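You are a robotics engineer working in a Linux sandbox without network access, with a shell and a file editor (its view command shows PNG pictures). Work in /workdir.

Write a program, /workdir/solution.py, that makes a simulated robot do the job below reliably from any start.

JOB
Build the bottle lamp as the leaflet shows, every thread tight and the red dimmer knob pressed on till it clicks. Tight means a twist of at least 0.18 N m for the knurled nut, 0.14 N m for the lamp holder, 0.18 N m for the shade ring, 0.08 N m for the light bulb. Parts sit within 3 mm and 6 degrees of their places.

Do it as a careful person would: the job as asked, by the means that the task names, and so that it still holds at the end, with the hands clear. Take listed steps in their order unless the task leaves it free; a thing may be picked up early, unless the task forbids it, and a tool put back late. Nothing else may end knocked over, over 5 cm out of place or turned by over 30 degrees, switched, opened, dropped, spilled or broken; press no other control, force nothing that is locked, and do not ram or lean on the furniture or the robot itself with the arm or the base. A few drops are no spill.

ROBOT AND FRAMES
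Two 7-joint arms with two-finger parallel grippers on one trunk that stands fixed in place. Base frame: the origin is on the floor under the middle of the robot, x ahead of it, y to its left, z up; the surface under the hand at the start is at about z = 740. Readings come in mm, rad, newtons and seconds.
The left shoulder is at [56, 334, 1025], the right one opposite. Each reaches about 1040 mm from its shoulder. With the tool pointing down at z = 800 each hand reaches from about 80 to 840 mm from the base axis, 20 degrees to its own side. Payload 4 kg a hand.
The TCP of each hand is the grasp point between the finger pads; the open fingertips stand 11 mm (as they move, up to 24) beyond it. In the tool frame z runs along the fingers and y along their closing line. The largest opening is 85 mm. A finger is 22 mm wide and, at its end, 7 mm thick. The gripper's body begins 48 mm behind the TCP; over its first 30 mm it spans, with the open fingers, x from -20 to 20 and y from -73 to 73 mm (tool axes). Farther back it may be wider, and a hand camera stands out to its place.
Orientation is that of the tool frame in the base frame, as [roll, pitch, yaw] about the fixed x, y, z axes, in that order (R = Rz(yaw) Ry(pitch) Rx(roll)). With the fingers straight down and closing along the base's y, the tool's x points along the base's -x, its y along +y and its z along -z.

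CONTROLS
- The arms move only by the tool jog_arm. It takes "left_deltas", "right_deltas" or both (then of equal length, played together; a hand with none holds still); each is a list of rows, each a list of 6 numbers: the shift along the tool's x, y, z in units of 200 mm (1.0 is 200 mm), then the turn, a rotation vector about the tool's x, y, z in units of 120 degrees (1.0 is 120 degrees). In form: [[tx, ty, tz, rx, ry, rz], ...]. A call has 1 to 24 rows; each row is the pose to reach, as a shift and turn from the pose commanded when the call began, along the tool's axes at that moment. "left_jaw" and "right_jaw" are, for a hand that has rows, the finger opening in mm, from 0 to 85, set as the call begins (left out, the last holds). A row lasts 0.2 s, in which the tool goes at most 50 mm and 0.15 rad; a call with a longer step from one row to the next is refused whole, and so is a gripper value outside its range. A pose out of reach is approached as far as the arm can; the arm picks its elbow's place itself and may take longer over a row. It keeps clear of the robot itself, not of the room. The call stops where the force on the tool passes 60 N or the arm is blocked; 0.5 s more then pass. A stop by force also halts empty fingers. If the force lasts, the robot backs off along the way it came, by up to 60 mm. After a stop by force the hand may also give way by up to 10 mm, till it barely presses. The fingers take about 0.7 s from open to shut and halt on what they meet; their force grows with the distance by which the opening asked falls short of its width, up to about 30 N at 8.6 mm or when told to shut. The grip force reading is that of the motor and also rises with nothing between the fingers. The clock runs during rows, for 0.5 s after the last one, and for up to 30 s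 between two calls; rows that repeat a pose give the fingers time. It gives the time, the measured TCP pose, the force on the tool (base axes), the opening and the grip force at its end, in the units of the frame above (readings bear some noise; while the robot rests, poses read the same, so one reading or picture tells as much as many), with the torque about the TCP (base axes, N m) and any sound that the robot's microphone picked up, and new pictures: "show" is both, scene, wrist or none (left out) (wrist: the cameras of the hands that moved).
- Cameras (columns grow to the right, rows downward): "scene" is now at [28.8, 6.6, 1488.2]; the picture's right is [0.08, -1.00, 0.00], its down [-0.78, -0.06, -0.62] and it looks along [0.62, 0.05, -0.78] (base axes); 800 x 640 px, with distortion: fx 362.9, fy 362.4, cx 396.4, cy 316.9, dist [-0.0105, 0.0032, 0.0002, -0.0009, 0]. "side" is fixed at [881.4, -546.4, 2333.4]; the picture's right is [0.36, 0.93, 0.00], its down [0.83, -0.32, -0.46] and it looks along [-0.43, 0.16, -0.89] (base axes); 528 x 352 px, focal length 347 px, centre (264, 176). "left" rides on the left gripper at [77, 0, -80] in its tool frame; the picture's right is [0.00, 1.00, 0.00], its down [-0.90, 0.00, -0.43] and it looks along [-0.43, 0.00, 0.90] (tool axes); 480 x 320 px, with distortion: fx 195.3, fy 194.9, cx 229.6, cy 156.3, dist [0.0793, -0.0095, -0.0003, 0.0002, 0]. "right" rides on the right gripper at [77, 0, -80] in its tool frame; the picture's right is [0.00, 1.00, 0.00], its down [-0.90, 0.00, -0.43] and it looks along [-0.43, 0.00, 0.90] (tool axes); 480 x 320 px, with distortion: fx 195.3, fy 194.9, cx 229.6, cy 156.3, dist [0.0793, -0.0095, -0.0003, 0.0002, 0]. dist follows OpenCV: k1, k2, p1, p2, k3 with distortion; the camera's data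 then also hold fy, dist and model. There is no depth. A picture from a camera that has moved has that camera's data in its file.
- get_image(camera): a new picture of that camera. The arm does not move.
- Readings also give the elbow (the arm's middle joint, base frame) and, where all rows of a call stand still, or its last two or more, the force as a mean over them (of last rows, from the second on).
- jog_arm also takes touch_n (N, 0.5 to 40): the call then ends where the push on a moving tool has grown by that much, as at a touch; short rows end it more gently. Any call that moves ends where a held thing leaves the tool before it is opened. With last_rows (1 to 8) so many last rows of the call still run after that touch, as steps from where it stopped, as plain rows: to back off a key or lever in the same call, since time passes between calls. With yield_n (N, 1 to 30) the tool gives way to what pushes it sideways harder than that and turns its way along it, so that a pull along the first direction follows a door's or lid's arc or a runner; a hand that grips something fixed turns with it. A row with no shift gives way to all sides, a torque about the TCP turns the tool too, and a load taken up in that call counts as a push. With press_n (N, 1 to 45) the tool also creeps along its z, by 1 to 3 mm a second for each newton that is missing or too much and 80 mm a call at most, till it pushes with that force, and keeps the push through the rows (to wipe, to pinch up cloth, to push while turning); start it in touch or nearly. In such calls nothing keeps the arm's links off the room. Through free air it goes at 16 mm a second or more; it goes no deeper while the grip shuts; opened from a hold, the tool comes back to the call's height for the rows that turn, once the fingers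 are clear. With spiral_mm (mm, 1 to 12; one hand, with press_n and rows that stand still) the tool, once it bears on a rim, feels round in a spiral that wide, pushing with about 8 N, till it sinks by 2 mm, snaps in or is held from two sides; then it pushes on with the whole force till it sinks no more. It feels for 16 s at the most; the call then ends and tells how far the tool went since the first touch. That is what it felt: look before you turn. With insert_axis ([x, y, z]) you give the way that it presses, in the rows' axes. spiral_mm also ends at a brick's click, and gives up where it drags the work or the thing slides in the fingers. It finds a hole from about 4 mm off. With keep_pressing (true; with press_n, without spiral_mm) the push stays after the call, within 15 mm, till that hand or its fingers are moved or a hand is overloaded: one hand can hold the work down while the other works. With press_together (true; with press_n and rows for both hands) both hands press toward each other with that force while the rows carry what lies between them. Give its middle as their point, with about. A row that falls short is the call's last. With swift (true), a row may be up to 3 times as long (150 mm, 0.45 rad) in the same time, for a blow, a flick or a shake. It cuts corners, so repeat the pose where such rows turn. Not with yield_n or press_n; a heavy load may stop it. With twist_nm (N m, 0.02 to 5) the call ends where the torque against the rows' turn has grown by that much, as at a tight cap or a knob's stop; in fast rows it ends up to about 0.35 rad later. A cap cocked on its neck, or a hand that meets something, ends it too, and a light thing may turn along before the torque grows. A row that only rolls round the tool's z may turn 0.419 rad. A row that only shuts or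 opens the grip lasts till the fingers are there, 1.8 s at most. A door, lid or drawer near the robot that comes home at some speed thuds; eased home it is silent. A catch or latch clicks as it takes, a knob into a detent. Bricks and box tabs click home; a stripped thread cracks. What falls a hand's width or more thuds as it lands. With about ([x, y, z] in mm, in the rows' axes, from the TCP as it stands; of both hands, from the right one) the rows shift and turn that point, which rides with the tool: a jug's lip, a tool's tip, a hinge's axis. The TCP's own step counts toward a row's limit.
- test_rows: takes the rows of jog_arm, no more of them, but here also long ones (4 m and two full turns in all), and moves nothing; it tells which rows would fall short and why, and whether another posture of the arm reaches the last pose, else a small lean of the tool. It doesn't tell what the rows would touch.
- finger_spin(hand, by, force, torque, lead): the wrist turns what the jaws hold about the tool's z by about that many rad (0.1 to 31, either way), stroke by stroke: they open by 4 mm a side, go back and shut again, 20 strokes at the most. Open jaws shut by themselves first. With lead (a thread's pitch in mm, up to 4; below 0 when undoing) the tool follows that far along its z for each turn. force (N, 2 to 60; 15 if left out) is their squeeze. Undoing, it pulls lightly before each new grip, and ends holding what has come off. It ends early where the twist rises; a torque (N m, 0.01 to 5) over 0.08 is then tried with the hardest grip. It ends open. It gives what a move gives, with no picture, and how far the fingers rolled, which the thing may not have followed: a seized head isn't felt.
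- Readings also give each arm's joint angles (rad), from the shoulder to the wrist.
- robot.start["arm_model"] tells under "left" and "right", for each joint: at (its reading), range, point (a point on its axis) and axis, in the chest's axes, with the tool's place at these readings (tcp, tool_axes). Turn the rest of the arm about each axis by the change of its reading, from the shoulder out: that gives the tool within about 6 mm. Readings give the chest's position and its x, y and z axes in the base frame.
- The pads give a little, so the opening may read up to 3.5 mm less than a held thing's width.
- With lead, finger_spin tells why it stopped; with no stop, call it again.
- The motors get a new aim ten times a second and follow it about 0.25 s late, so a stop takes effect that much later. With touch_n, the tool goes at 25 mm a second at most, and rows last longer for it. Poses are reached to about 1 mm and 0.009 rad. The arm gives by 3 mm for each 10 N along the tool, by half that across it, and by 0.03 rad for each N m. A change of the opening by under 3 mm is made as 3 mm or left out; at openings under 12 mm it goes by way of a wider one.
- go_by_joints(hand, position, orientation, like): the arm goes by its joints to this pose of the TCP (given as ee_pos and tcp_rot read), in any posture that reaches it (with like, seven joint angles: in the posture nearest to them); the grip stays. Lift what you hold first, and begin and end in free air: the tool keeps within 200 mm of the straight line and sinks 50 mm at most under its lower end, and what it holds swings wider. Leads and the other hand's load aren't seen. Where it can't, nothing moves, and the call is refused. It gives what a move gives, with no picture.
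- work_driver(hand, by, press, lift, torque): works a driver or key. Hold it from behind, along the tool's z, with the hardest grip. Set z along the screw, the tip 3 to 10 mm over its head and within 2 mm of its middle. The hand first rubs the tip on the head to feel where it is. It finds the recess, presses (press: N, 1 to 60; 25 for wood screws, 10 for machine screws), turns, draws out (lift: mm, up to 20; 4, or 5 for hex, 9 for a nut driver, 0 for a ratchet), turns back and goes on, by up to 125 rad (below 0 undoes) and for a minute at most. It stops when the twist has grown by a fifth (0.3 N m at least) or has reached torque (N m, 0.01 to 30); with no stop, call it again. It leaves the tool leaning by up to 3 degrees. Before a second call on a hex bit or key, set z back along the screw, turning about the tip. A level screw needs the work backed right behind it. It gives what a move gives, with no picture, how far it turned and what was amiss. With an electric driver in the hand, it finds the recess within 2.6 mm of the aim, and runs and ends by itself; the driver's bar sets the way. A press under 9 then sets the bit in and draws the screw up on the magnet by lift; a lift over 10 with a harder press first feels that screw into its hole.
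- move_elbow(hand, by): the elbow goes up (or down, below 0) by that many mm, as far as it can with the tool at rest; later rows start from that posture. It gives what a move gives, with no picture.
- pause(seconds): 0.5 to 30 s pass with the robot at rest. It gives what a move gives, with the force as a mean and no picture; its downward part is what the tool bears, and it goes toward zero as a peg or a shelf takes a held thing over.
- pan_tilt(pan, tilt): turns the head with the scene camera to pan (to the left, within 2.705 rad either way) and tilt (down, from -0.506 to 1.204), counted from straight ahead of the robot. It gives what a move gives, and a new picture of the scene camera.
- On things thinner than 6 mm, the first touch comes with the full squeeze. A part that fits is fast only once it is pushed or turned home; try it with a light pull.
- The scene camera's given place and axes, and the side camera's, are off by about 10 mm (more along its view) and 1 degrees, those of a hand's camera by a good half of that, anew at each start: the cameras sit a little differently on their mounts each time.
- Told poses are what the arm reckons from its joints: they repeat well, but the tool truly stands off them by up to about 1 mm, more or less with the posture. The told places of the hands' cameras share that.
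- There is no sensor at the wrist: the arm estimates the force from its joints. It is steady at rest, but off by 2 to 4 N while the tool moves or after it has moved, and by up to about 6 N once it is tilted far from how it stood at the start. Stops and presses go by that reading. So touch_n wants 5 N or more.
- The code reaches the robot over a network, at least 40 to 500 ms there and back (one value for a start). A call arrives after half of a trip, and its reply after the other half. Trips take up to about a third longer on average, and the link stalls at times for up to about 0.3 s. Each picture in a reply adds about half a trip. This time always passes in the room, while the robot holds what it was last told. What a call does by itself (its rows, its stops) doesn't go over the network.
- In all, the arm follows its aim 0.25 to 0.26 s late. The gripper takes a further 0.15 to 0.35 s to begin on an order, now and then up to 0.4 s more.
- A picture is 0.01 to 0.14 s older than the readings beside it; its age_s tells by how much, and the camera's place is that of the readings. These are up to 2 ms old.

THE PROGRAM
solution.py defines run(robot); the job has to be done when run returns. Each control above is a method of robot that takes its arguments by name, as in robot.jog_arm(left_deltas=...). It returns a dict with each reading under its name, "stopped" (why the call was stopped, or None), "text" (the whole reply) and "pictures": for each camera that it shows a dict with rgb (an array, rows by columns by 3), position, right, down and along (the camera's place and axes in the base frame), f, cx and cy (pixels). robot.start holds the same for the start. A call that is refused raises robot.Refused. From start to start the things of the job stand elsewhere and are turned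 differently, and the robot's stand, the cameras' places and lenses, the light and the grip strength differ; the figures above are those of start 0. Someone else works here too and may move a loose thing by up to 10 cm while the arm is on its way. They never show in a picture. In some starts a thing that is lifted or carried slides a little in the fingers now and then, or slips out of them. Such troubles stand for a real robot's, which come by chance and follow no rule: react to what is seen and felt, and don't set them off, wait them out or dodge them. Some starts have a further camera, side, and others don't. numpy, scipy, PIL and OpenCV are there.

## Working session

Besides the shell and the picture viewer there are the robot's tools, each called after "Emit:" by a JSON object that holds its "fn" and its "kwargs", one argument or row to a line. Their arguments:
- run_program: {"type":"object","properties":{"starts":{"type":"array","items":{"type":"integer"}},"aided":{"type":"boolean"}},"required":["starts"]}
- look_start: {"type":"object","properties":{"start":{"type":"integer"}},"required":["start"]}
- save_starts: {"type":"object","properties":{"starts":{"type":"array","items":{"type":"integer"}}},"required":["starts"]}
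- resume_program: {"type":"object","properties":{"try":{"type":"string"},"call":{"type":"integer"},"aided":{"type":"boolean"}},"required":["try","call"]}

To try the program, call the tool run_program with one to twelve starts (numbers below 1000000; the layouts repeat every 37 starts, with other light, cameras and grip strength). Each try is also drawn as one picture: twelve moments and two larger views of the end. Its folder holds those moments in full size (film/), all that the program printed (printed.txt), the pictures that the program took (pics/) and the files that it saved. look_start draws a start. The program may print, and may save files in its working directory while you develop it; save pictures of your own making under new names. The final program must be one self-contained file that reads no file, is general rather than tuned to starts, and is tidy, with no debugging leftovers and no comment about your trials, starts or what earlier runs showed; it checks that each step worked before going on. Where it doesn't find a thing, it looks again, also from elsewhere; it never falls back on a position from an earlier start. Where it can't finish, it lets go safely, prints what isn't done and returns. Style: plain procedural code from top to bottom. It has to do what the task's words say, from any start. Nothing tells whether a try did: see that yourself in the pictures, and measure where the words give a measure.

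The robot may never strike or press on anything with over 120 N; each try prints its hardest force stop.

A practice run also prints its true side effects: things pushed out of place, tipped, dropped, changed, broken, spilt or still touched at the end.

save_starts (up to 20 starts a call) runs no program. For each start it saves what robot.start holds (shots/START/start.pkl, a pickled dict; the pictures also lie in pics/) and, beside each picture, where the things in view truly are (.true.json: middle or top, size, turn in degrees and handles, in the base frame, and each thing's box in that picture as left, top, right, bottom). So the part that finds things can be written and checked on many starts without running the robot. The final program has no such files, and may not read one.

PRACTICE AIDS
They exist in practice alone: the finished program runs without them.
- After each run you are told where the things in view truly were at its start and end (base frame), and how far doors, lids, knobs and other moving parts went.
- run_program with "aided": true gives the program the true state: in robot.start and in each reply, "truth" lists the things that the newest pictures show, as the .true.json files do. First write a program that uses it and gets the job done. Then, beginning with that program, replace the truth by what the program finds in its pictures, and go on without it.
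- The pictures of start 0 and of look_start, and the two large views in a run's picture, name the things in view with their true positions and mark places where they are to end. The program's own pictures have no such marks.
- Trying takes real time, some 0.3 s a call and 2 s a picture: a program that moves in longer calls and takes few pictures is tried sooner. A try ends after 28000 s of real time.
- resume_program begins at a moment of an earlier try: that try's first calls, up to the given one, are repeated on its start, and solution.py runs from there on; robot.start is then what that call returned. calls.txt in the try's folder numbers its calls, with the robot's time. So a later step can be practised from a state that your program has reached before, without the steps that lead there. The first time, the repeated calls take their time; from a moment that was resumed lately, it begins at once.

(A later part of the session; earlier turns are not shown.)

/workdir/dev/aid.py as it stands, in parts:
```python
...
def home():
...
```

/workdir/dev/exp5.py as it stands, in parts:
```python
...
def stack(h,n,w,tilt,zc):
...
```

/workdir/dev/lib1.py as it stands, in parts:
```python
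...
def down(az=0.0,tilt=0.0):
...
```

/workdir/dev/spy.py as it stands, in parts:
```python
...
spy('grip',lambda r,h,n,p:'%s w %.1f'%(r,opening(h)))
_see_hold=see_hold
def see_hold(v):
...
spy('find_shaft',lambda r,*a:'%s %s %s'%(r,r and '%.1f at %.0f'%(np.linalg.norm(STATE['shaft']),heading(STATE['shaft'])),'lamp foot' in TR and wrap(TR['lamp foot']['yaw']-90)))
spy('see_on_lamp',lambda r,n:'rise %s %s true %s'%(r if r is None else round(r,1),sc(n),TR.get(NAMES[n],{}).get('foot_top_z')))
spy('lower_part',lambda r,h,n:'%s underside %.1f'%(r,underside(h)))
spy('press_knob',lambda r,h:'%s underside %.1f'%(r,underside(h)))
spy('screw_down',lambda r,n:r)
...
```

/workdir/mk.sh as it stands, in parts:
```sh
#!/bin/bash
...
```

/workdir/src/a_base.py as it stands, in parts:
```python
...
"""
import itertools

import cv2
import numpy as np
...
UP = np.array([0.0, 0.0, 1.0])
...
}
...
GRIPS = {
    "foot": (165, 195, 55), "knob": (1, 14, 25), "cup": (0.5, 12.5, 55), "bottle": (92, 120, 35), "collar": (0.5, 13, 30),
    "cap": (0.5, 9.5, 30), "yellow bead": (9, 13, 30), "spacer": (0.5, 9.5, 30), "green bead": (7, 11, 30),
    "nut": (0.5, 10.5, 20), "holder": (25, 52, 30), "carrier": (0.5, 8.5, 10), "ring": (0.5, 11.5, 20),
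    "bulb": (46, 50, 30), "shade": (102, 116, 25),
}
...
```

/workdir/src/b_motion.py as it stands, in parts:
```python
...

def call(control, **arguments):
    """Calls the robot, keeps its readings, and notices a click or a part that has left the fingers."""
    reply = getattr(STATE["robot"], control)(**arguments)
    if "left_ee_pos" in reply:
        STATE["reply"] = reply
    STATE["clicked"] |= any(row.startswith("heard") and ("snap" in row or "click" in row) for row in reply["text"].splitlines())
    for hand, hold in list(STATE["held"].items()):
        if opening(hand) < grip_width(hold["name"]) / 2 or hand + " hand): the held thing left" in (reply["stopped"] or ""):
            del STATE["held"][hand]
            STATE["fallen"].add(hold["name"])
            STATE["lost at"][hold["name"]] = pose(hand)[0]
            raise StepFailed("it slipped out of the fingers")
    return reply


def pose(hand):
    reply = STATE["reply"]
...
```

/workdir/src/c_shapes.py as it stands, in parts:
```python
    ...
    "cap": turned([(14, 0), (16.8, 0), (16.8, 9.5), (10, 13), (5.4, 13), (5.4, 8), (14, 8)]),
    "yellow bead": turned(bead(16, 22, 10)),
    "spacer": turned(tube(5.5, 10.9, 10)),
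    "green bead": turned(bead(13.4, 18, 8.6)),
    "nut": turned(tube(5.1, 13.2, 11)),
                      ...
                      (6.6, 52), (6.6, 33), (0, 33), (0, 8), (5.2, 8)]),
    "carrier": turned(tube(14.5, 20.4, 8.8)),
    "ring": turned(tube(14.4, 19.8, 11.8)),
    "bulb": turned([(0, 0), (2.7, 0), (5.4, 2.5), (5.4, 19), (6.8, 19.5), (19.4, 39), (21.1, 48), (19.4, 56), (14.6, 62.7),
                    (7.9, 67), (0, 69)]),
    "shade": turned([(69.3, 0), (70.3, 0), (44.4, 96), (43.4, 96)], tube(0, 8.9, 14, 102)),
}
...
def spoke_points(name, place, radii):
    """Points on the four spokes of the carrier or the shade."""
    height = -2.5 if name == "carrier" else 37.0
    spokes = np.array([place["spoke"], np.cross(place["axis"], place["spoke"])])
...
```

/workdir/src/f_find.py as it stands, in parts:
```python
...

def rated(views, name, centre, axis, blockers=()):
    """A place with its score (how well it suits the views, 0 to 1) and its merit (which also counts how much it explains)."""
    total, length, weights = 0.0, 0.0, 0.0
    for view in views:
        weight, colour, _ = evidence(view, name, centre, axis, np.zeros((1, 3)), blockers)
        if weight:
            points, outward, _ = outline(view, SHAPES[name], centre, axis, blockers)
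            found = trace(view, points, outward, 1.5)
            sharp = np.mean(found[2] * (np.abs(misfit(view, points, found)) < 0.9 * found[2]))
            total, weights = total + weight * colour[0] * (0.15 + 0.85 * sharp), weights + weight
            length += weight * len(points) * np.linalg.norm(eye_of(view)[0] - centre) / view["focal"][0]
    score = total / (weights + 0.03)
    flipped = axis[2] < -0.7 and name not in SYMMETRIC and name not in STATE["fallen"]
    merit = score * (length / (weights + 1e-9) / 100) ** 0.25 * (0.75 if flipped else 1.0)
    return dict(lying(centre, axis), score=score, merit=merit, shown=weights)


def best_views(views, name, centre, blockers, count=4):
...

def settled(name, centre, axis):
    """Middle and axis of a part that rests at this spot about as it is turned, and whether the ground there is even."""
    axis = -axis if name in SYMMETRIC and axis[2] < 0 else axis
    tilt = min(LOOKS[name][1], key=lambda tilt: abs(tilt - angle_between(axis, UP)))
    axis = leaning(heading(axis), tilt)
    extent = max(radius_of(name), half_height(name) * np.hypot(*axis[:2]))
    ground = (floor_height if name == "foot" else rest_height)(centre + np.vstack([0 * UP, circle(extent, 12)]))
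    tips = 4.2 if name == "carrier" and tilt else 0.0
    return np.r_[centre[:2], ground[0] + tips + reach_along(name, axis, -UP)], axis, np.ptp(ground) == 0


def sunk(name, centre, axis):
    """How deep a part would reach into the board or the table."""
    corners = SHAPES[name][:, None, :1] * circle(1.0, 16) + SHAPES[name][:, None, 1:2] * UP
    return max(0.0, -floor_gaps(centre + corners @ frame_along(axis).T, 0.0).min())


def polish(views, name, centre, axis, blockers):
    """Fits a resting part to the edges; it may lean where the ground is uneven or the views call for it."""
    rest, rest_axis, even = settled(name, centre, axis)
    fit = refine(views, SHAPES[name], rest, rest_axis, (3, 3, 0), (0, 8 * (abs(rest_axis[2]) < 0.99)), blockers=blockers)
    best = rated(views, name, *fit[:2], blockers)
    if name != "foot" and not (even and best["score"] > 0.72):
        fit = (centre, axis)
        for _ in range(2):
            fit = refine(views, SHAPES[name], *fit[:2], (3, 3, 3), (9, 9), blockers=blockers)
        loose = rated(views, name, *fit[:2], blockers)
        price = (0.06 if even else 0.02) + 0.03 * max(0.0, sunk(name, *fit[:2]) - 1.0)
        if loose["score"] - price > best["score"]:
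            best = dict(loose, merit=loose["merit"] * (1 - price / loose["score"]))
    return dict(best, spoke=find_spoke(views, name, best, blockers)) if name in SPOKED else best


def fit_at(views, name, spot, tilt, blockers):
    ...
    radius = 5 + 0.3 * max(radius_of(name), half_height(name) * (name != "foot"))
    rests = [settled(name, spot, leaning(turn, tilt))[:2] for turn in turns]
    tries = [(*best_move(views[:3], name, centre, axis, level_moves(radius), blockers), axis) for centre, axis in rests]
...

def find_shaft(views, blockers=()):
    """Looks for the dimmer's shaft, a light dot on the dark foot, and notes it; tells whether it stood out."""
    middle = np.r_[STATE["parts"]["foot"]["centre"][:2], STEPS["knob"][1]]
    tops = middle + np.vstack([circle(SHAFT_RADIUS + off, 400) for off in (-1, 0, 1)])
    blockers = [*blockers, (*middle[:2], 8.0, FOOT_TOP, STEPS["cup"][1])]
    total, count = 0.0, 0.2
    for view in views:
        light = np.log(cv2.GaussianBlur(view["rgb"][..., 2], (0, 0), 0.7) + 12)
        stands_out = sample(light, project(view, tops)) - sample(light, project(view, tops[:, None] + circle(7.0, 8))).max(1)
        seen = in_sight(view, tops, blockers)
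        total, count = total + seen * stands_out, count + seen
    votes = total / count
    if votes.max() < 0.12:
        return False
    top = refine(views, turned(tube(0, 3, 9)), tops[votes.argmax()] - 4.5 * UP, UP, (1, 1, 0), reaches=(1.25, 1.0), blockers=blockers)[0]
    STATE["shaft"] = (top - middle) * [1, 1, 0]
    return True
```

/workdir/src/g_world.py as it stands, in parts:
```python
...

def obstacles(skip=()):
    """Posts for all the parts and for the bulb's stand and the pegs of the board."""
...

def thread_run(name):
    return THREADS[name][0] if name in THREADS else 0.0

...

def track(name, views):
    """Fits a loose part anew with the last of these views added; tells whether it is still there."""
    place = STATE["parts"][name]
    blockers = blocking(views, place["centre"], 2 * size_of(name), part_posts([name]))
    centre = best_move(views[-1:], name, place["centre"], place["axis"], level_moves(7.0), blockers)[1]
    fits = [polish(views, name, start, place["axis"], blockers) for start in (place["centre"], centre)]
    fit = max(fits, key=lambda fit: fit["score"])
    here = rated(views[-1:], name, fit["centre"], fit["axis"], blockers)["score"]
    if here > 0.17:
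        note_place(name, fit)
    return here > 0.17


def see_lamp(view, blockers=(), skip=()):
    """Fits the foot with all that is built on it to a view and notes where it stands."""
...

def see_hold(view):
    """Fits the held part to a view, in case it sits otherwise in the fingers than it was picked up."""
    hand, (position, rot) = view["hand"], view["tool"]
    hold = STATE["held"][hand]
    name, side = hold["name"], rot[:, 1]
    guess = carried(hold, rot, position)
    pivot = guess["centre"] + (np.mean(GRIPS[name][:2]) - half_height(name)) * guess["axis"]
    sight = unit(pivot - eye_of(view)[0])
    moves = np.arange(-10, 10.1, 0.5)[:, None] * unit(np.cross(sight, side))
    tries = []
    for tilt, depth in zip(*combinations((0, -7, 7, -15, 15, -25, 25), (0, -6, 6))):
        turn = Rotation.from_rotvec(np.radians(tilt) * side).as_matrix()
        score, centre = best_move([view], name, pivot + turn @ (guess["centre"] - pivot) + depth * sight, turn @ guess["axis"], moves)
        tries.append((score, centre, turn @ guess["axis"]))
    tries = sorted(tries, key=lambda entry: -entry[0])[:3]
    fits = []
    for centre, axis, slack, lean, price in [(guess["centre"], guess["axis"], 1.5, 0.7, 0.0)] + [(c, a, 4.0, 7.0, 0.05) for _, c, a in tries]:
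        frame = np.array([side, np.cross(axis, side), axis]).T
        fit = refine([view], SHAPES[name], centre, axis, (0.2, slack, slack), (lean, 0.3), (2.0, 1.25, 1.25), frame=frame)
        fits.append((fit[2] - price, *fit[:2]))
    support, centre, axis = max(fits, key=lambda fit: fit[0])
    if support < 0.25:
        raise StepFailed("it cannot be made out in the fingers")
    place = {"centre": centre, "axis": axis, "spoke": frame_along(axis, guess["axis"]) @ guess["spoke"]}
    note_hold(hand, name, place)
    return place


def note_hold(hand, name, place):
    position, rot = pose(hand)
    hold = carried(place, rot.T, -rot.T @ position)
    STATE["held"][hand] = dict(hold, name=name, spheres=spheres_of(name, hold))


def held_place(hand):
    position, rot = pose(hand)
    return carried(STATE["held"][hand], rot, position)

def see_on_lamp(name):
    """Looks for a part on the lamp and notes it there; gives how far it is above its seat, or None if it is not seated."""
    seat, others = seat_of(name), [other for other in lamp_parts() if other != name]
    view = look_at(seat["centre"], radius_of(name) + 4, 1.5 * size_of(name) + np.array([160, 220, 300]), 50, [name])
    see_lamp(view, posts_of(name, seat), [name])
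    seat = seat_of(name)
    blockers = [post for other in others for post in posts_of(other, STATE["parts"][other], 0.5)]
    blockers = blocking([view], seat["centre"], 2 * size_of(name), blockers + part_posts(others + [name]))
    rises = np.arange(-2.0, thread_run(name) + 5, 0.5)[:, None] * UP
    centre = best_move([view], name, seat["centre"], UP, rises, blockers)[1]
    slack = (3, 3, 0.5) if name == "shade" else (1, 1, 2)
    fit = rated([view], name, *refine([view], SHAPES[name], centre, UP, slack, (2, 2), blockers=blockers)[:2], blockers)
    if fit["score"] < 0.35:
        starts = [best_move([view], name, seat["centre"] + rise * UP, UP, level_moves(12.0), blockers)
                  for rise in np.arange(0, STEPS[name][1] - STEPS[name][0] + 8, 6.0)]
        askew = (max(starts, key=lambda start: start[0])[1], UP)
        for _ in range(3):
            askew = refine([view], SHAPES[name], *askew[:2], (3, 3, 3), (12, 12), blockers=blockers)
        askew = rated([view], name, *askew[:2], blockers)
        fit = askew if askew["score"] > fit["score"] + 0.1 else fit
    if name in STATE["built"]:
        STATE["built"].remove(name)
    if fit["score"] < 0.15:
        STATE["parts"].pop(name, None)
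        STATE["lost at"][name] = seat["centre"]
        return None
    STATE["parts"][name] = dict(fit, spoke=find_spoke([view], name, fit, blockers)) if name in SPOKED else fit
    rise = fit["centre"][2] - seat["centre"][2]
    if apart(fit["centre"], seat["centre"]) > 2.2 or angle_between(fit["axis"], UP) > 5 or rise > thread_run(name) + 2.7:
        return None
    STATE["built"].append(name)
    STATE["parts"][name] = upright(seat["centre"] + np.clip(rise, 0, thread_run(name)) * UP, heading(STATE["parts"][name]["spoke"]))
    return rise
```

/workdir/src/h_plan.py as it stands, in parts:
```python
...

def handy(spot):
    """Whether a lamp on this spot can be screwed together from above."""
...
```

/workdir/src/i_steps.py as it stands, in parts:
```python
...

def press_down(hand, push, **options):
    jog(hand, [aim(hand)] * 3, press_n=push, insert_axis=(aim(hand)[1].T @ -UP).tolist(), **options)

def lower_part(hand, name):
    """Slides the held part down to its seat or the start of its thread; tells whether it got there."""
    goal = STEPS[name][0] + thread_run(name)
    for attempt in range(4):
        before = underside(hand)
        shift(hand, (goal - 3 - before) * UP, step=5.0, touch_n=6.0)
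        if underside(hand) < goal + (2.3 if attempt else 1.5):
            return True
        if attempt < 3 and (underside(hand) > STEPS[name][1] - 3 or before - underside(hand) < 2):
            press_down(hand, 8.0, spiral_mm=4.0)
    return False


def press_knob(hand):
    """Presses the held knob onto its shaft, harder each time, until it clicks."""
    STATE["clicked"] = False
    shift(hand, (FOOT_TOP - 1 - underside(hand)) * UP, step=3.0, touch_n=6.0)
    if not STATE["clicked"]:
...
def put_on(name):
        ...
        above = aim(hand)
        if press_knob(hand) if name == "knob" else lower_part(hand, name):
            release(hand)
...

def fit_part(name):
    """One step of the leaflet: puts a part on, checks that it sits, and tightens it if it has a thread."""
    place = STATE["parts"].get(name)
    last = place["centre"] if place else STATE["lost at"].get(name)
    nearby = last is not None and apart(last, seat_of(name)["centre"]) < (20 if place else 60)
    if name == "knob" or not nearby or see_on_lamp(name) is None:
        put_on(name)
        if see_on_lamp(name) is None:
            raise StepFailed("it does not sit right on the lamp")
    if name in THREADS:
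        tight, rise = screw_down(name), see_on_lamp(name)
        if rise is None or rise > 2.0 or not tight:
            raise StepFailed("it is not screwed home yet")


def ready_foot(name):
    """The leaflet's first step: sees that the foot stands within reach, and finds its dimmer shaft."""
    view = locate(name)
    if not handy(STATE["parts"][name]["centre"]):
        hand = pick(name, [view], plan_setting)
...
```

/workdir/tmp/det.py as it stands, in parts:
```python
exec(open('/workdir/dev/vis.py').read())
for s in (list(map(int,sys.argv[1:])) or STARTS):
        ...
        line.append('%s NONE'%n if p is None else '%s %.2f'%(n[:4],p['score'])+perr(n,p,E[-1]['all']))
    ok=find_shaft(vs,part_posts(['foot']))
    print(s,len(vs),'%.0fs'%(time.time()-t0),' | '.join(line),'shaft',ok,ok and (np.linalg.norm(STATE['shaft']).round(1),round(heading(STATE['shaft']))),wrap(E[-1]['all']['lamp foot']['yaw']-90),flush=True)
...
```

View /workdir/tmp/a.png

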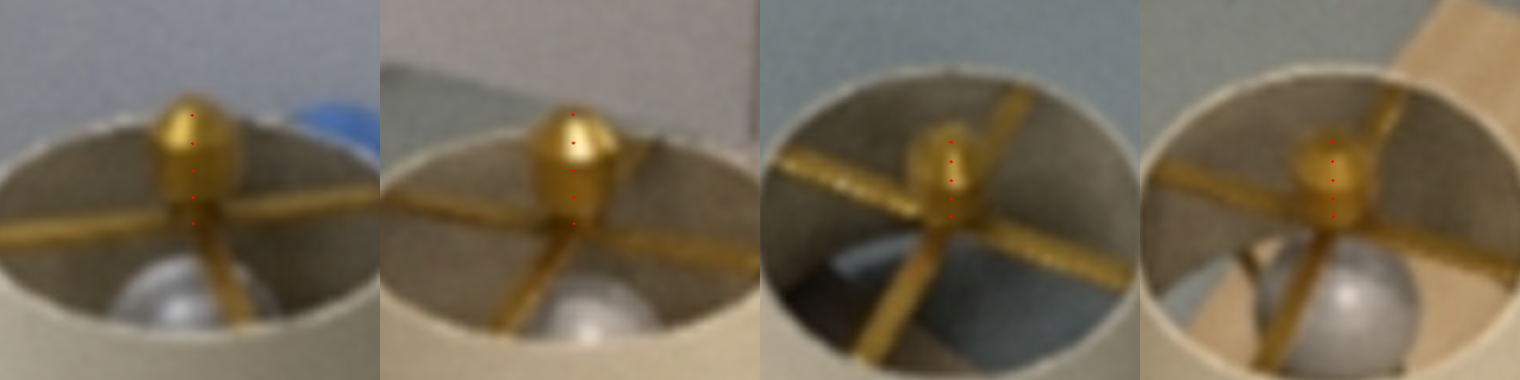

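```bash
cd /workdir && rm -rf src_bak2 && cp -r src src_bak2 && cat > dev/ed.py <<'EOF'
import re,glob
def rep(old,new,count=1):
    hits=[f for f in glob.glob('/workdir/src/*.py') if old in open(f).read()]
    assert len(hits)==1,(len(hits),old[:70])
    s=open(hits[0]).read();assert count==0 or s.count(old)==count,(s.count(old),old[:70])
    open(hits[0],'w').write(s.replace(old,new))
def func(name,new):
    """replace a top-level function (new may hold several, or be empty)"""
    for f in glob.glob('/workdir/src/*.py'):
        s=open(f).read();m=re.search(r'^def %s\(.*?(?=^\S|\Z)'%re.escape(name),s,re.S|re.M)
        m=re.search(r'^def %s\([^\n]*\n(?:[ \t][^\n]*\n|\n)*'%re.escape(name),s,re.M)
        if m:
            last=m.end()==len(s);body=new.strip('\n')
            open(f,'w').write((s[:m.start()]+(body+('\n' if last else '\n\n\n') if body else '')+s[m.end():]).rstrip('\n')+'\n');return
    raise KeyError(name)
EOF
cat > tmp/e1.py <<'EOF'
import sys;sys.path.insert(0,'/workdir/dev')
from ed import *
rep('''turned([(69.3, 0), (70.3, 0), (44.4, 96), (43.4, 96)], tube(0, 8.9, 14, 102)),''',
    '''turned([(68.8, 0), (69.8, 0), (44.7, 92), (43.7, 92)], [(0, 100), (9, 100), (9, 110.3), (3.8, 116), (0, 116)]),''')
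rep('bead(16, 22, 10)','bead(16.05, 22, 11.5)');rep('bead(13.4, 18, 8.6)','bead(13.4, 18, 9.4)')
rep('tube(14.5, 20.4, 8.8)','tube(14.7, 20.8, 8.8)');rep('tube(14.4, 19.8, 11.8)','tube(14.6, 20, 11.6)')
rep('else 37.0','else 33.0')
rep('"shade": (102, 116, 25)','"shade": (100, 110, 25)')
rep('"knob": (1, 14, 25)','"knob": (3, 14, 25)')
func('call','''
def call(control, **arguments):
    """Calls the robot, keeps its readings, and notices a click, a catch letting go, or a part leaving the fingers."""
    reply = getattr(STATE["robot"], control)(**arguments)
    if "left_ee_pos" in reply:
        STATE["reply"] = reply
    for sound in re.findall("snap|click|pop", " ".join(re.findall("^heard.*", reply["text"], re.M))):
        STATE["clicked"] = sound != "pop"
    for hand, hold in list(STATE["held"].items()):
        if opening(hand) < grip_width(hold["name"]) / 2 or hand + " hand): the held thing left" in (reply["stopped"] or ""):
            del STATE["held"][hand]
            STATE["fallen"].add(hold["name"])
            STATE["lost at"][hold["name"]] = pose(hand)[0]
            raise StepFailed("it slipped out of the fingers")
    return reply
''')
rep('import itertools\n','import itertools\nimport re\n')
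func('rated','''
def rated(views, name, centre, axis, blockers=()):
    """A place with how well it suits the views (0 to 1): its edges, its score, and its merit, which also counts its size."""
    total, edges, length, weights = 0.0, 0.0, 0.0, 0.0
    for view in views:
        weight, colour, _ = evidence(view, name, centre, axis, np.zeros((1, 3)), blockers)
        if weight:
            points, outward, _ = outline(view, SHAPES[name], centre, axis, blockers)
            found = trace(view, points, outward, 1.5)
            sharp = np.mean(found[2] * (np.abs(misfit(view, points, found)) < 0.9 * found[2]))
            total, edges, weights = total + weight * colour[0] * (0.15 + 0.85 * sharp), edges + weight * sharp, weights + weight
            length += weight * len(points) * np.linalg.norm(eye_of(view)[0] - centre) / view["focal"][0]
    score = total / (weights + 0.03)
    flipped = axis[2] < -0.7 and name not in SYMMETRIC and name not in STATE["fallen"]
    merit = score * (length / (weights + 1e-9) / 100) ** 0.25 * (0.75 if flipped else 1.0)
    return dict(lying(centre, axis), edges=edges / (weights + 0.03), score=score, merit=merit)
''')
func('settled','''
def settled(name, centre, axis):
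    """Middle and axis of a part that rests on level ground at this spot, about as it is turned."""
    axis = -axis if name in SYMMETRIC and axis[2] < 0 else axis
    tilt = min(LOOKS[name][1], key=lambda tilt: abs(tilt - angle_between(axis, UP)))
    axis = leaning(heading(axis), tilt)
    ground = (floor_height if name == "foot" else rest_height)(centre)
    tips = 4.2 if name == "carrier" and tilt else 0.0
    return np.r_[centre[:2], ground + tips + reach_along(name, axis, -UP)], axis


def ways_to_lean(name, centre, axis):
    """Axes for a part that may lean here: over the board's edge, or on something next to it."""
    extent = max(radius_of(name), half_height(name) * np.hypot(*axis[:2]))
    around = circle(extent, 16)
    heights = floor_height(centre + around)
    if np.ptp(heights) > 0:
        downhill = unit((heights.mean() - heights) @ around)
        return [axis, Rotation.from_rotvec(np.cross(UP, downhill) * np.ptp(heights) / extent).apply(axis)]
    kin = [other for other, place in STATE["parts"].items() if other == name or apart(place["centre"], centre) < 15]
    gap = thing_gaps(centre[None], np.array([extent]), part_posts(kin) + fixtures())[0]
    return [axis] if gap < 2 else []
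''')
func('sunk','''
def grounded(name, centre, axis):
    """The middle of a part that is let down or raised until it just touches the board or the table."""
    corners = (SHAPES[name][:, None, :1] * circle(1.0, 24) + SHAPES[name][:, None, 1:2] * UP) @ frame_along(axis).T
    centre = centre + 12 * UP
    for _ in range(6):
        centre = centre - floor_gaps(centre + corners, 0.0).min() * UP
    return centre


def fit_leaning(views, name, centre, axis, blockers):
    """Fits a part that may have any tilt but touches the ground."""
    for _ in range(3):
        centre, axis, _ = refine(views, SHAPES[name], grounded(name, centre, axis), axis, (3, 3, 1), (8, 8), (1.75,), blockers)
    centre = refine(views, SHAPES[name], grounded(name, centre, axis), axis, (2, 2, 0), reaches=(1.25,), blockers=blockers)[0]
    return rated(views, name, centre, axis, blockers)


def on_lamp(name, centre):
    """Whether a part with this middle is up on the lamp rather than on the table or the foot."""
    foot = STATE["parts"].get("foot")
    return bool(name != "foot" and foot and apart(centre, foot["centre"]) < 20 and centre[2] > FOOT_TOP + size_of(name) + 3)
''')
func('polish','''
def polish(views, name, centre, axis, blockers):
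    """Fits a resting part to the edges; it may lean where something can tilt it and the views call for it."""
    if on_lamp(name, centre):
        best = rated(views, name, *refine(views, SHAPES[name], centre, axis, (2, 2, 0.3), (0.5, 0.5), blockers=blockers)[:2], blockers)
    else:
        rest, rest_axis = settled(name, centre, axis)
        fit = refine(views, SHAPES[name], rest, rest_axis, (3, 3, 0), (0, 8 * (abs(rest_axis[2]) < 0.99)), blockers=blockers)
        best = rated(views, name, *fit[:2], blockers)
        for start in ways_to_lean(name, centre, axis) if name != "foot" else []:
            spot = best_move(views[-2:], name, grounded(name, centre, start), start, level_moves(7.0), blockers)[1]
            fit = fit_leaning(views, name, spot, start, blockers)
            if 0.93 * fit["merit"] > best["merit"]:
                best = dict(fit, merit=0.93 * fit["merit"])
    return dict(best, spoke=find_spoke(views, name, best, blockers)) if name in SPOKED else best
''')
rep('leaning(turn, tilt))[:2] for turn','leaning(turn, tilt)) for turn')
func('find_shaft','''
def find_shaft(views, blockers=()):
    """Looks for the dimmer's shaft, a light dot on the dark foot, or the knob on it, and notes it; tells whether it stood out."""
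    capped = "knob" in STATE["built"]
    section = SHAPES["knob"] if capped else turned(tube(0, 3, 9))
    half = section[:, 1].max()
    middle = np.r_[STATE["parts"]["foot"]["centre"][:2], FOOT_TOP + 2 * half]
    tops = middle + np.vstack([circle(SHAFT_RADIUS + off, 400) for off in (-1, 0, 1)])
    blockers = [*blockers, (*middle[:2], 8.0, FOOT_TOP, STEPS["cup"][1])]
    total, count = 0.0, 0.2
    for view in views:
        if capped:
            stands_out = sample(material_map(view, "red"), project(view, tops[:, None] + circle(7.0, 8))).mean(1) - 0.4
        else:
            light = np.log(cv2.GaussianBlur(view["rgb"][..., 2], (0, 0), 0.7) + 12)
            stands_out = sample(light, project(view, tops)) - sample(light, project(view, tops[:, None] + circle(7.0, 8))).max(1)
        seen = in_sight(view, tops, blockers)
        total, count = total + seen * stands_out, count + seen
    votes = total / count
    if votes.max() < 0.12:
        return False
    top = tops[votes > votes.max() - 0.02].mean(0) if capped else tops[votes.argmax()]
    top = refine(views, section, top - half * UP, UP, (1.5, 1.5, 0), reaches=(2.0 if capped else 1.25, 1.0), blockers=blockers)[0]
    STATE["shaft"] = (top - middle) * [1, 1, 0]
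    if capped:
        STATE["parts"]["knob"] = upright(top)
    return True
''')
func('obstacles','''
def fixtures():
    """Posts for the bulb's stand and the pegs of the board."""
    stand = [(*on_board(-30 + x, -150 + y)[:2], 11.0, TABLE_Z, 765.0) for x in (-11, 11) for y in (-11, 11)]
    return stand + [(*on_board(-90, y)[:2], 4.5, TABLE_Z, 760.0) for y in (160, 230, 300)]


def obstacles(skip=()):
    """Posts for all that stands on the table; until it has been surveyed, one big post."""
    return part_posts(skip) + fixtures() if STATE["surveyed"] else [(600.0, 0.0, 600.0, TABLE_Z, 990.0)]
''')
func('track','''
def track(name, views):
    """Fits a loose part anew with the last of these views added; tells whether it is still there."""
    place = STATE["parts"][name]
    blockers = blocking(views, place["centre"], 2 * size_of(name), part_posts([name]))
    centre = best_move(views[-1:], name, place["centre"], place["axis"], level_moves(7.0), blockers)[1]
    fits = [polish(views, name, start, place["axis"], blockers) for start in (place["centre"], centre)]
    fit = max(fits, key=lambda fit: fit["score"])
    last = rated(views[-1:], name, fit["centre"], fit["axis"], blockers)
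    there = last["score"] > 0.2 or last["edges"] > 0.55
    if there:
        note_place(name, fit)
    return there
''')
func('see_hold','''
def see_hold(view):
    """Fits the held part to a view, in case it sits otherwise in the fingers than it was picked up."""
    hand, (position, rot) = view["hand"], view["tool"]
    hold = STATE["held"][hand]
    name, side = hold["name"], rot[:, 1]
    guess = carried(hold, rot, position)
    pivot = guess["centre"] + (np.mean(GRIPS[name][:2]) - half_height(name)) * guess["axis"]

    def fit_from(centre, axis, known, lean):
        frame = np.array([side, unit(np.cross(known, side)), unit(known - side * (side @ known))]).T
        return refine([view], SHAPES[name], centre, axis, (0.2, 2.0, 0.1), (lean, 0.2), (2.0, 1.25, 1.25), frame=frame)

    sight = unit(pivot - eye_of(view)[0])
    moves = np.arange(-10, 10.1, 0.5)[:, None] * unit(np.cross(sight, side))
    turns = Rotation.from_rotvec(np.radians([0, -7, 7, -15, 15, -25, 25])[:, None] * side).as_matrix()
    tries = [(*best_move([view], name, pivot + turn @ (guess["centre"] - pivot), turn @ guess["axis"], moves), turn @ guess["axis"])
             for turn in turns]
    fits = [fit_from(centre, axis, sight, 5.0) for _, centre, axis in sorted(tries, key=lambda entry: -entry[0])[:3]]
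    centre, axis, support = fit_from(guess["centre"], guess["axis"], rot @ hold["up"], 0.2 if hold["up"] @ hold["axis"] > 0.9999 else 1.0)
    if max(fit[2] for fit in fits) > support + 0.13:
        centre, axis, support = max(fits, key=lambda fit: fit[2])
    if support < 0.25:
        raise StepFailed("it cannot be made out in the fingers")
    place = {"centre": centre, "axis": axis, "spoke": frame_along(axis, guess["axis"]) @ guess["spoke"]}
    note_hold(hand, name, place)
    return place
''')
func('note_hold','''
def note_hold(hand, name, place):
    """Notes a part in the tool frame, with the way that was up when it was gripped: along that its place is sure."""
    position, rot = pose(hand)
    hold = carried(place, rot.T, -rot.T @ position)
    up = STATE["held"][hand]["up"] if hand in STATE["held"] else rot.T @ UP
    STATE["held"][hand] = dict(hold, name=name, up=up, spheres=spheres_of(name, hold))
''')
func('see_on_lamp','''
def see_on_lamp(name):
    """Looks for a part on the lamp and notes it there; gives how far it is above its seat, or None if it is not seated."""
    seat, others = seat_of(name), [other for other in lamp_parts() if other != name]
    loose = name in ("knob", "shade")
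    view = look_at(seat["centre"], radius_of(name) + 4, 1.5 * size_of(name) + np.array([160, 220, 300]), 0 if name == "shade" else 60, [name])
    hiding = posts_of(name, seat)
    see_lamp(view, hiding[-1:] if name == "shade" else hiding, [name])
    seat = seat_of(name)
    blockers = [post for other in others for post in posts_of(other, STATE["parts"][other], 0.5)]
    blockers = [] if name == "shade" else blocking([view], seat["centre"], 3 * size_of(name), blockers + part_posts(others + [name]))
    rises = np.arange(-2.0, STEPS[name][1] - STEPS[name][0] + 6, 0.5)
    fits = []
    for moves, price in ((rises[rises < thread_run(name) + 3, None] * UP, 1.0), (rises[:, None] * UP, 0.7)):
        centre = best_move([view], name, seat["centre"], UP, level_moves(9.0) if loose else moves, blockers)[1]
        centre = refine([view], SHAPES[name], centre, UP, (3, 3, 0) if loose else (0.3, 0.3, 2), blockers=blockers)[0]
        fits.append((price, rated([view], name, centre, UP, blockers)))
    fit = max(fits, key=lambda entry: entry[0] * entry[1]["score"])[1]
    if name in STATE["built"]:
        STATE["built"].remove(name)
    if fit["score"] < 0.2 and fit["edges"] < 0.55:
        STATE["parts"].pop(name, None)
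        STATE["lost at"][name] = seat["centre"]
        return None
    spoke = find_spoke([view], name, fit, blockers) if name in SPOKED else fit["spoke"]
    STATE["parts"][name] = dict(fit, spoke=spoke)
    rise = fit["centre"][2] - seat["centre"][2]
    if apart(fit["centre"], seat["centre"]) > (2.0 if name == "shade" else 4.5) or rise > thread_run(name) + 3.5:
        return None
    STATE["built"].append(name)
    STATE["parts"][name] = upright(seat["centre"] + np.clip(rise, 0, thread_run(name)) * UP, heading(spoke))
    return rise
''')
func('press_down','''
def press_down(hand, push, axis, **options):
    jog(hand, [aim(hand)] * 4, press_n=push, insert_axis=unit(axis).tolist(), **options)
''')
func('lower_part','''
def lower_part(hand, name):
    """Slides the held part down to its seat or the start of its thread; tells whether it got there."""
    goal, searches = STEPS[name][0] + thread_run(name), 0
    for _ in range(14):
        before = underside(hand)
        shift(hand, (goal - 3 - before) * UP, step=5.0, touch_n=6.0)
        stuck = before - underside(hand) < 1.5
        if underside(hand) - goal < (min(0.65 * (STEPS[name][1] - goal), 6.5) if stuck else 1.3):
            return True
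        if stuck and searches == 2:
            break
        if stuck:
            press_down(hand, 8.0, aim(hand)[1].T @ -UP, spiral_mm=4.0)
            searches += 1
    return False
''')
func('press_knob','''
def press_knob():
    """Presses on the knob with the shut fingers, harder each time, until it clicks."""
    top = STATE["parts"]["knob"]["centre"] + half_height("knob") * UP
    merit, hand, position, rot = plan_push(top)
    if not np.isfinite(merit):
        raise StepFailed("no hand gets at it")
    travel(hand, position + 25 * UP, rot, 30, [-25 * UP])
    see_lamp(look(hand))
    position[:2] += STATE["parts"]["knob"]["centre"][:2] - top[:2]
    set_jaw(hand, 0)
    settle(hand, position + 12 * UP, rot)
    for _ in range(3):
        if pose(hand)[0][2] > position[2] + 4:
            move(hand, position - 2 * UP, rot, step=3.0, touch_n=6.0)
    # The arm gives twice as much along the tool as across it, so this way of creeping pushes straight down.
    for push in (24.0, 35.0, 45.0):
        if not STATE["clicked"]:
            press_down(hand, push, rot.T @ -UP * [1, 1, 2])
    move(hand, position + 25 * UP, rot, step=15.0)
    set_jaw(hand, 30)
''')
rep('''        if press_knob(hand) if name == "knob" else lower_part(hand, name):''','''        if lower_part(hand, name):''')
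rep('''def handy(spot):''','''def plan_push(point):
    """Merit, hand and pose for pressing straight down on a point with the lowest edge of the shut fingertips."""
    azimuths, tilts = combinations(np.arange(-180, 180, 15), (-30, -22, -15, 15, 22, 30, 40))
    rots, posts = tool_rot(azimuths, tilts), obstacles(["knob"])
    edges = np.stack([-10 * np.sign(tilts), 0 * tilts, np.full(len(tilts), fingertip(0))], 1)
    positions = point - (rots @ edges[..., None])[..., 0]
    choices = []
    for hand in HANDS:
        gaps = np.min([clearance(hand, positions + rise * UP, rots, width, posts) for rise, width in ((0, 0), (25, 30))], axis=0)
        merits = (reach_merit(hand, [positions, positions + 25 * UP], rots) + np.where(gaps > 5, room(gaps, 14), -np.inf)
                  - 0.2 * np.abs(tilts) - 2 * STATE["parked"][hand] + jitter(len(rots)))
        choices.append((merits.max(), hand, positions[merits.argmax()], rots[merits.argmax()]))
    return max(choices, key=lambda choice: choice[0])


def handy(spot):''')
func('fit_part','''
def fit_part(name):
    """One step of the leaflet: puts a part on, checks that it sits, and presses it home or tightens it if need be."""
    place = STATE["parts"].get(name)
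    last = place["centre"] if place else STATE["lost at"].get(name)
    nearby = last is not None and apart(last, seat_of(name)["centre"]) < (20 if place else 60)
    if not nearby or see_on_lamp(name) is None:
        put_on(name)
        if see_on_lamp(name) is None:
            raise StepFailed("it does not sit right on the lamp")
    if name == "knob" and not STATE["clicked"]:
        press_knob()
        if see_on_lamp(name) is None or not STATE["clicked"]:
            raise StepFailed("it has not clicked home")
    if name in THREADS:
        tight, rise = screw_down(name), see_on_lamp(name)
        if rise is None or rise > 2.5 or not tight:
            raise StepFailed("it is not screwed home yet")
''')
rep('''    return THREADS[name][0] if name in THREADS else 0.0''','''    """How far above its seat a part rests before it is screwed or pressed home."""
    return THREADS[name][0] if name in THREADS else 2.0 * (name == "knob")''')
EOF
python3 tmp/e1.py && sed -i 's/thread_run/run_of/g' src/*.py && ./mk.sh dev/spy.py && export OMP_NUM_THREADS=1 OPENBLAS_NUM_THREADS=1; python3 tmp/det.py 0 2 9 14 15 22 > tmp/o1 2>&1 & python3 tmp/det.py 25 28 30 33 17 5 > tmp/o2 2>&1; wait; cat tmp/o1 tmp/o2 | sed 's/| [a-z]* 0\.[5-9][0-9] |/|/g; s/| [a-z]* 0\.[5-9][0-9] |/|/g;s/| [a-z]* 0\.[5-9][0-9] |/|/g;s/| [a-z]* 0\.[5-9][0-9] |/|/g'
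```

```text
0 8 25s foot 0.87 | shad 0.48 | cup 0.74 ![1.1 1.7 0.4] 0 | bulb 0.82 ![0.9 3.  0.5] 10 | knob 0.74 ![-1.6  1.7  2.4] 90 | spac 0.64 ![0.9 1.8 0. ] 0 | coll 0.55 ![ 1.3  1.8 -0.3] 0 shaft True (np.float64(52.6), 3) 4.0
2 8 20s foot 0.86 | cap 0.49 | coll 0.52 ![ 2.2  0.5 -0.3] 0 shaft True (np.float64(53.2), -78) -78.0
9 8 26s foot 0.88 | bott 0.71 ![1.3 1.8 0. ] 0 | coll 0.49 shaft True (np.float64(51.8), 99) 99.0
14 8 25s foot 0.79 | shad 0.37 ![-1.8  2.4  2.2] -5 | carr 0.65 ![0.8 1.9 0.6] 0 | bulb 0.78 ![0.9 1.8 1.3] 8 | coll 0.58 shaft True (np.float64(52.8), -5) -5.0
15 8 24s foot 0.92 | bulb 0.65 ![24.8  1.3 -6.1] -28 | coll 0.55 shaft True (np.float64(52.2), -120) -120.0
22 8 21s foot 0.83 | knob 0.80 ![-0.5 -1.5  2.4] 90 | ring 0.39 | spac 0.75 ![-2.2  0.8  1.7] -15 | coll 0.50 shaft True (np.float64(51.3), 86) 85.0
25 8 24s foot 0.89 | coll 0.37 shaft True (np.float64(52.2), -163) -164.0
28 8 29s foot 0.86 | shad 0.17 ![-15.2  24.1  24.1] 76 | ring 0.31 | spac 0.77 ![0.4 1.2 1.9] 10 | coll 0.59 shaft True (np.float64(52.6), 6) 5.0
30 8 20s foot 0.87 | shad 0.39 | coll 0.57 shaft True (np.float64(51.7), -80) -79.0
33 8 25s foot 0.83 | knob 0.60 ![ 0.7 -0.5  2.4] 90 | ring 0.49 | coll 0.51 shaft True (np.float64(52.0), 66) 66.0
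17 8 25s foot 0.76 | shad 0.39 | bulb 0.57 ![-6.1  5.6  2.5] 1 | knob 0.61 ![-1.1 -0.8  2.4] 90 | ring 0.41 | coll 0.36 ![ 2.4 -0.7 -0.3] 0 shaft True (np.float64(52.2), -159) -159.0
5 8 27s foot 0.75 | shad 0.47 | coll 0.37 shaft True (np.float64(51.8), 154) 155.0
```

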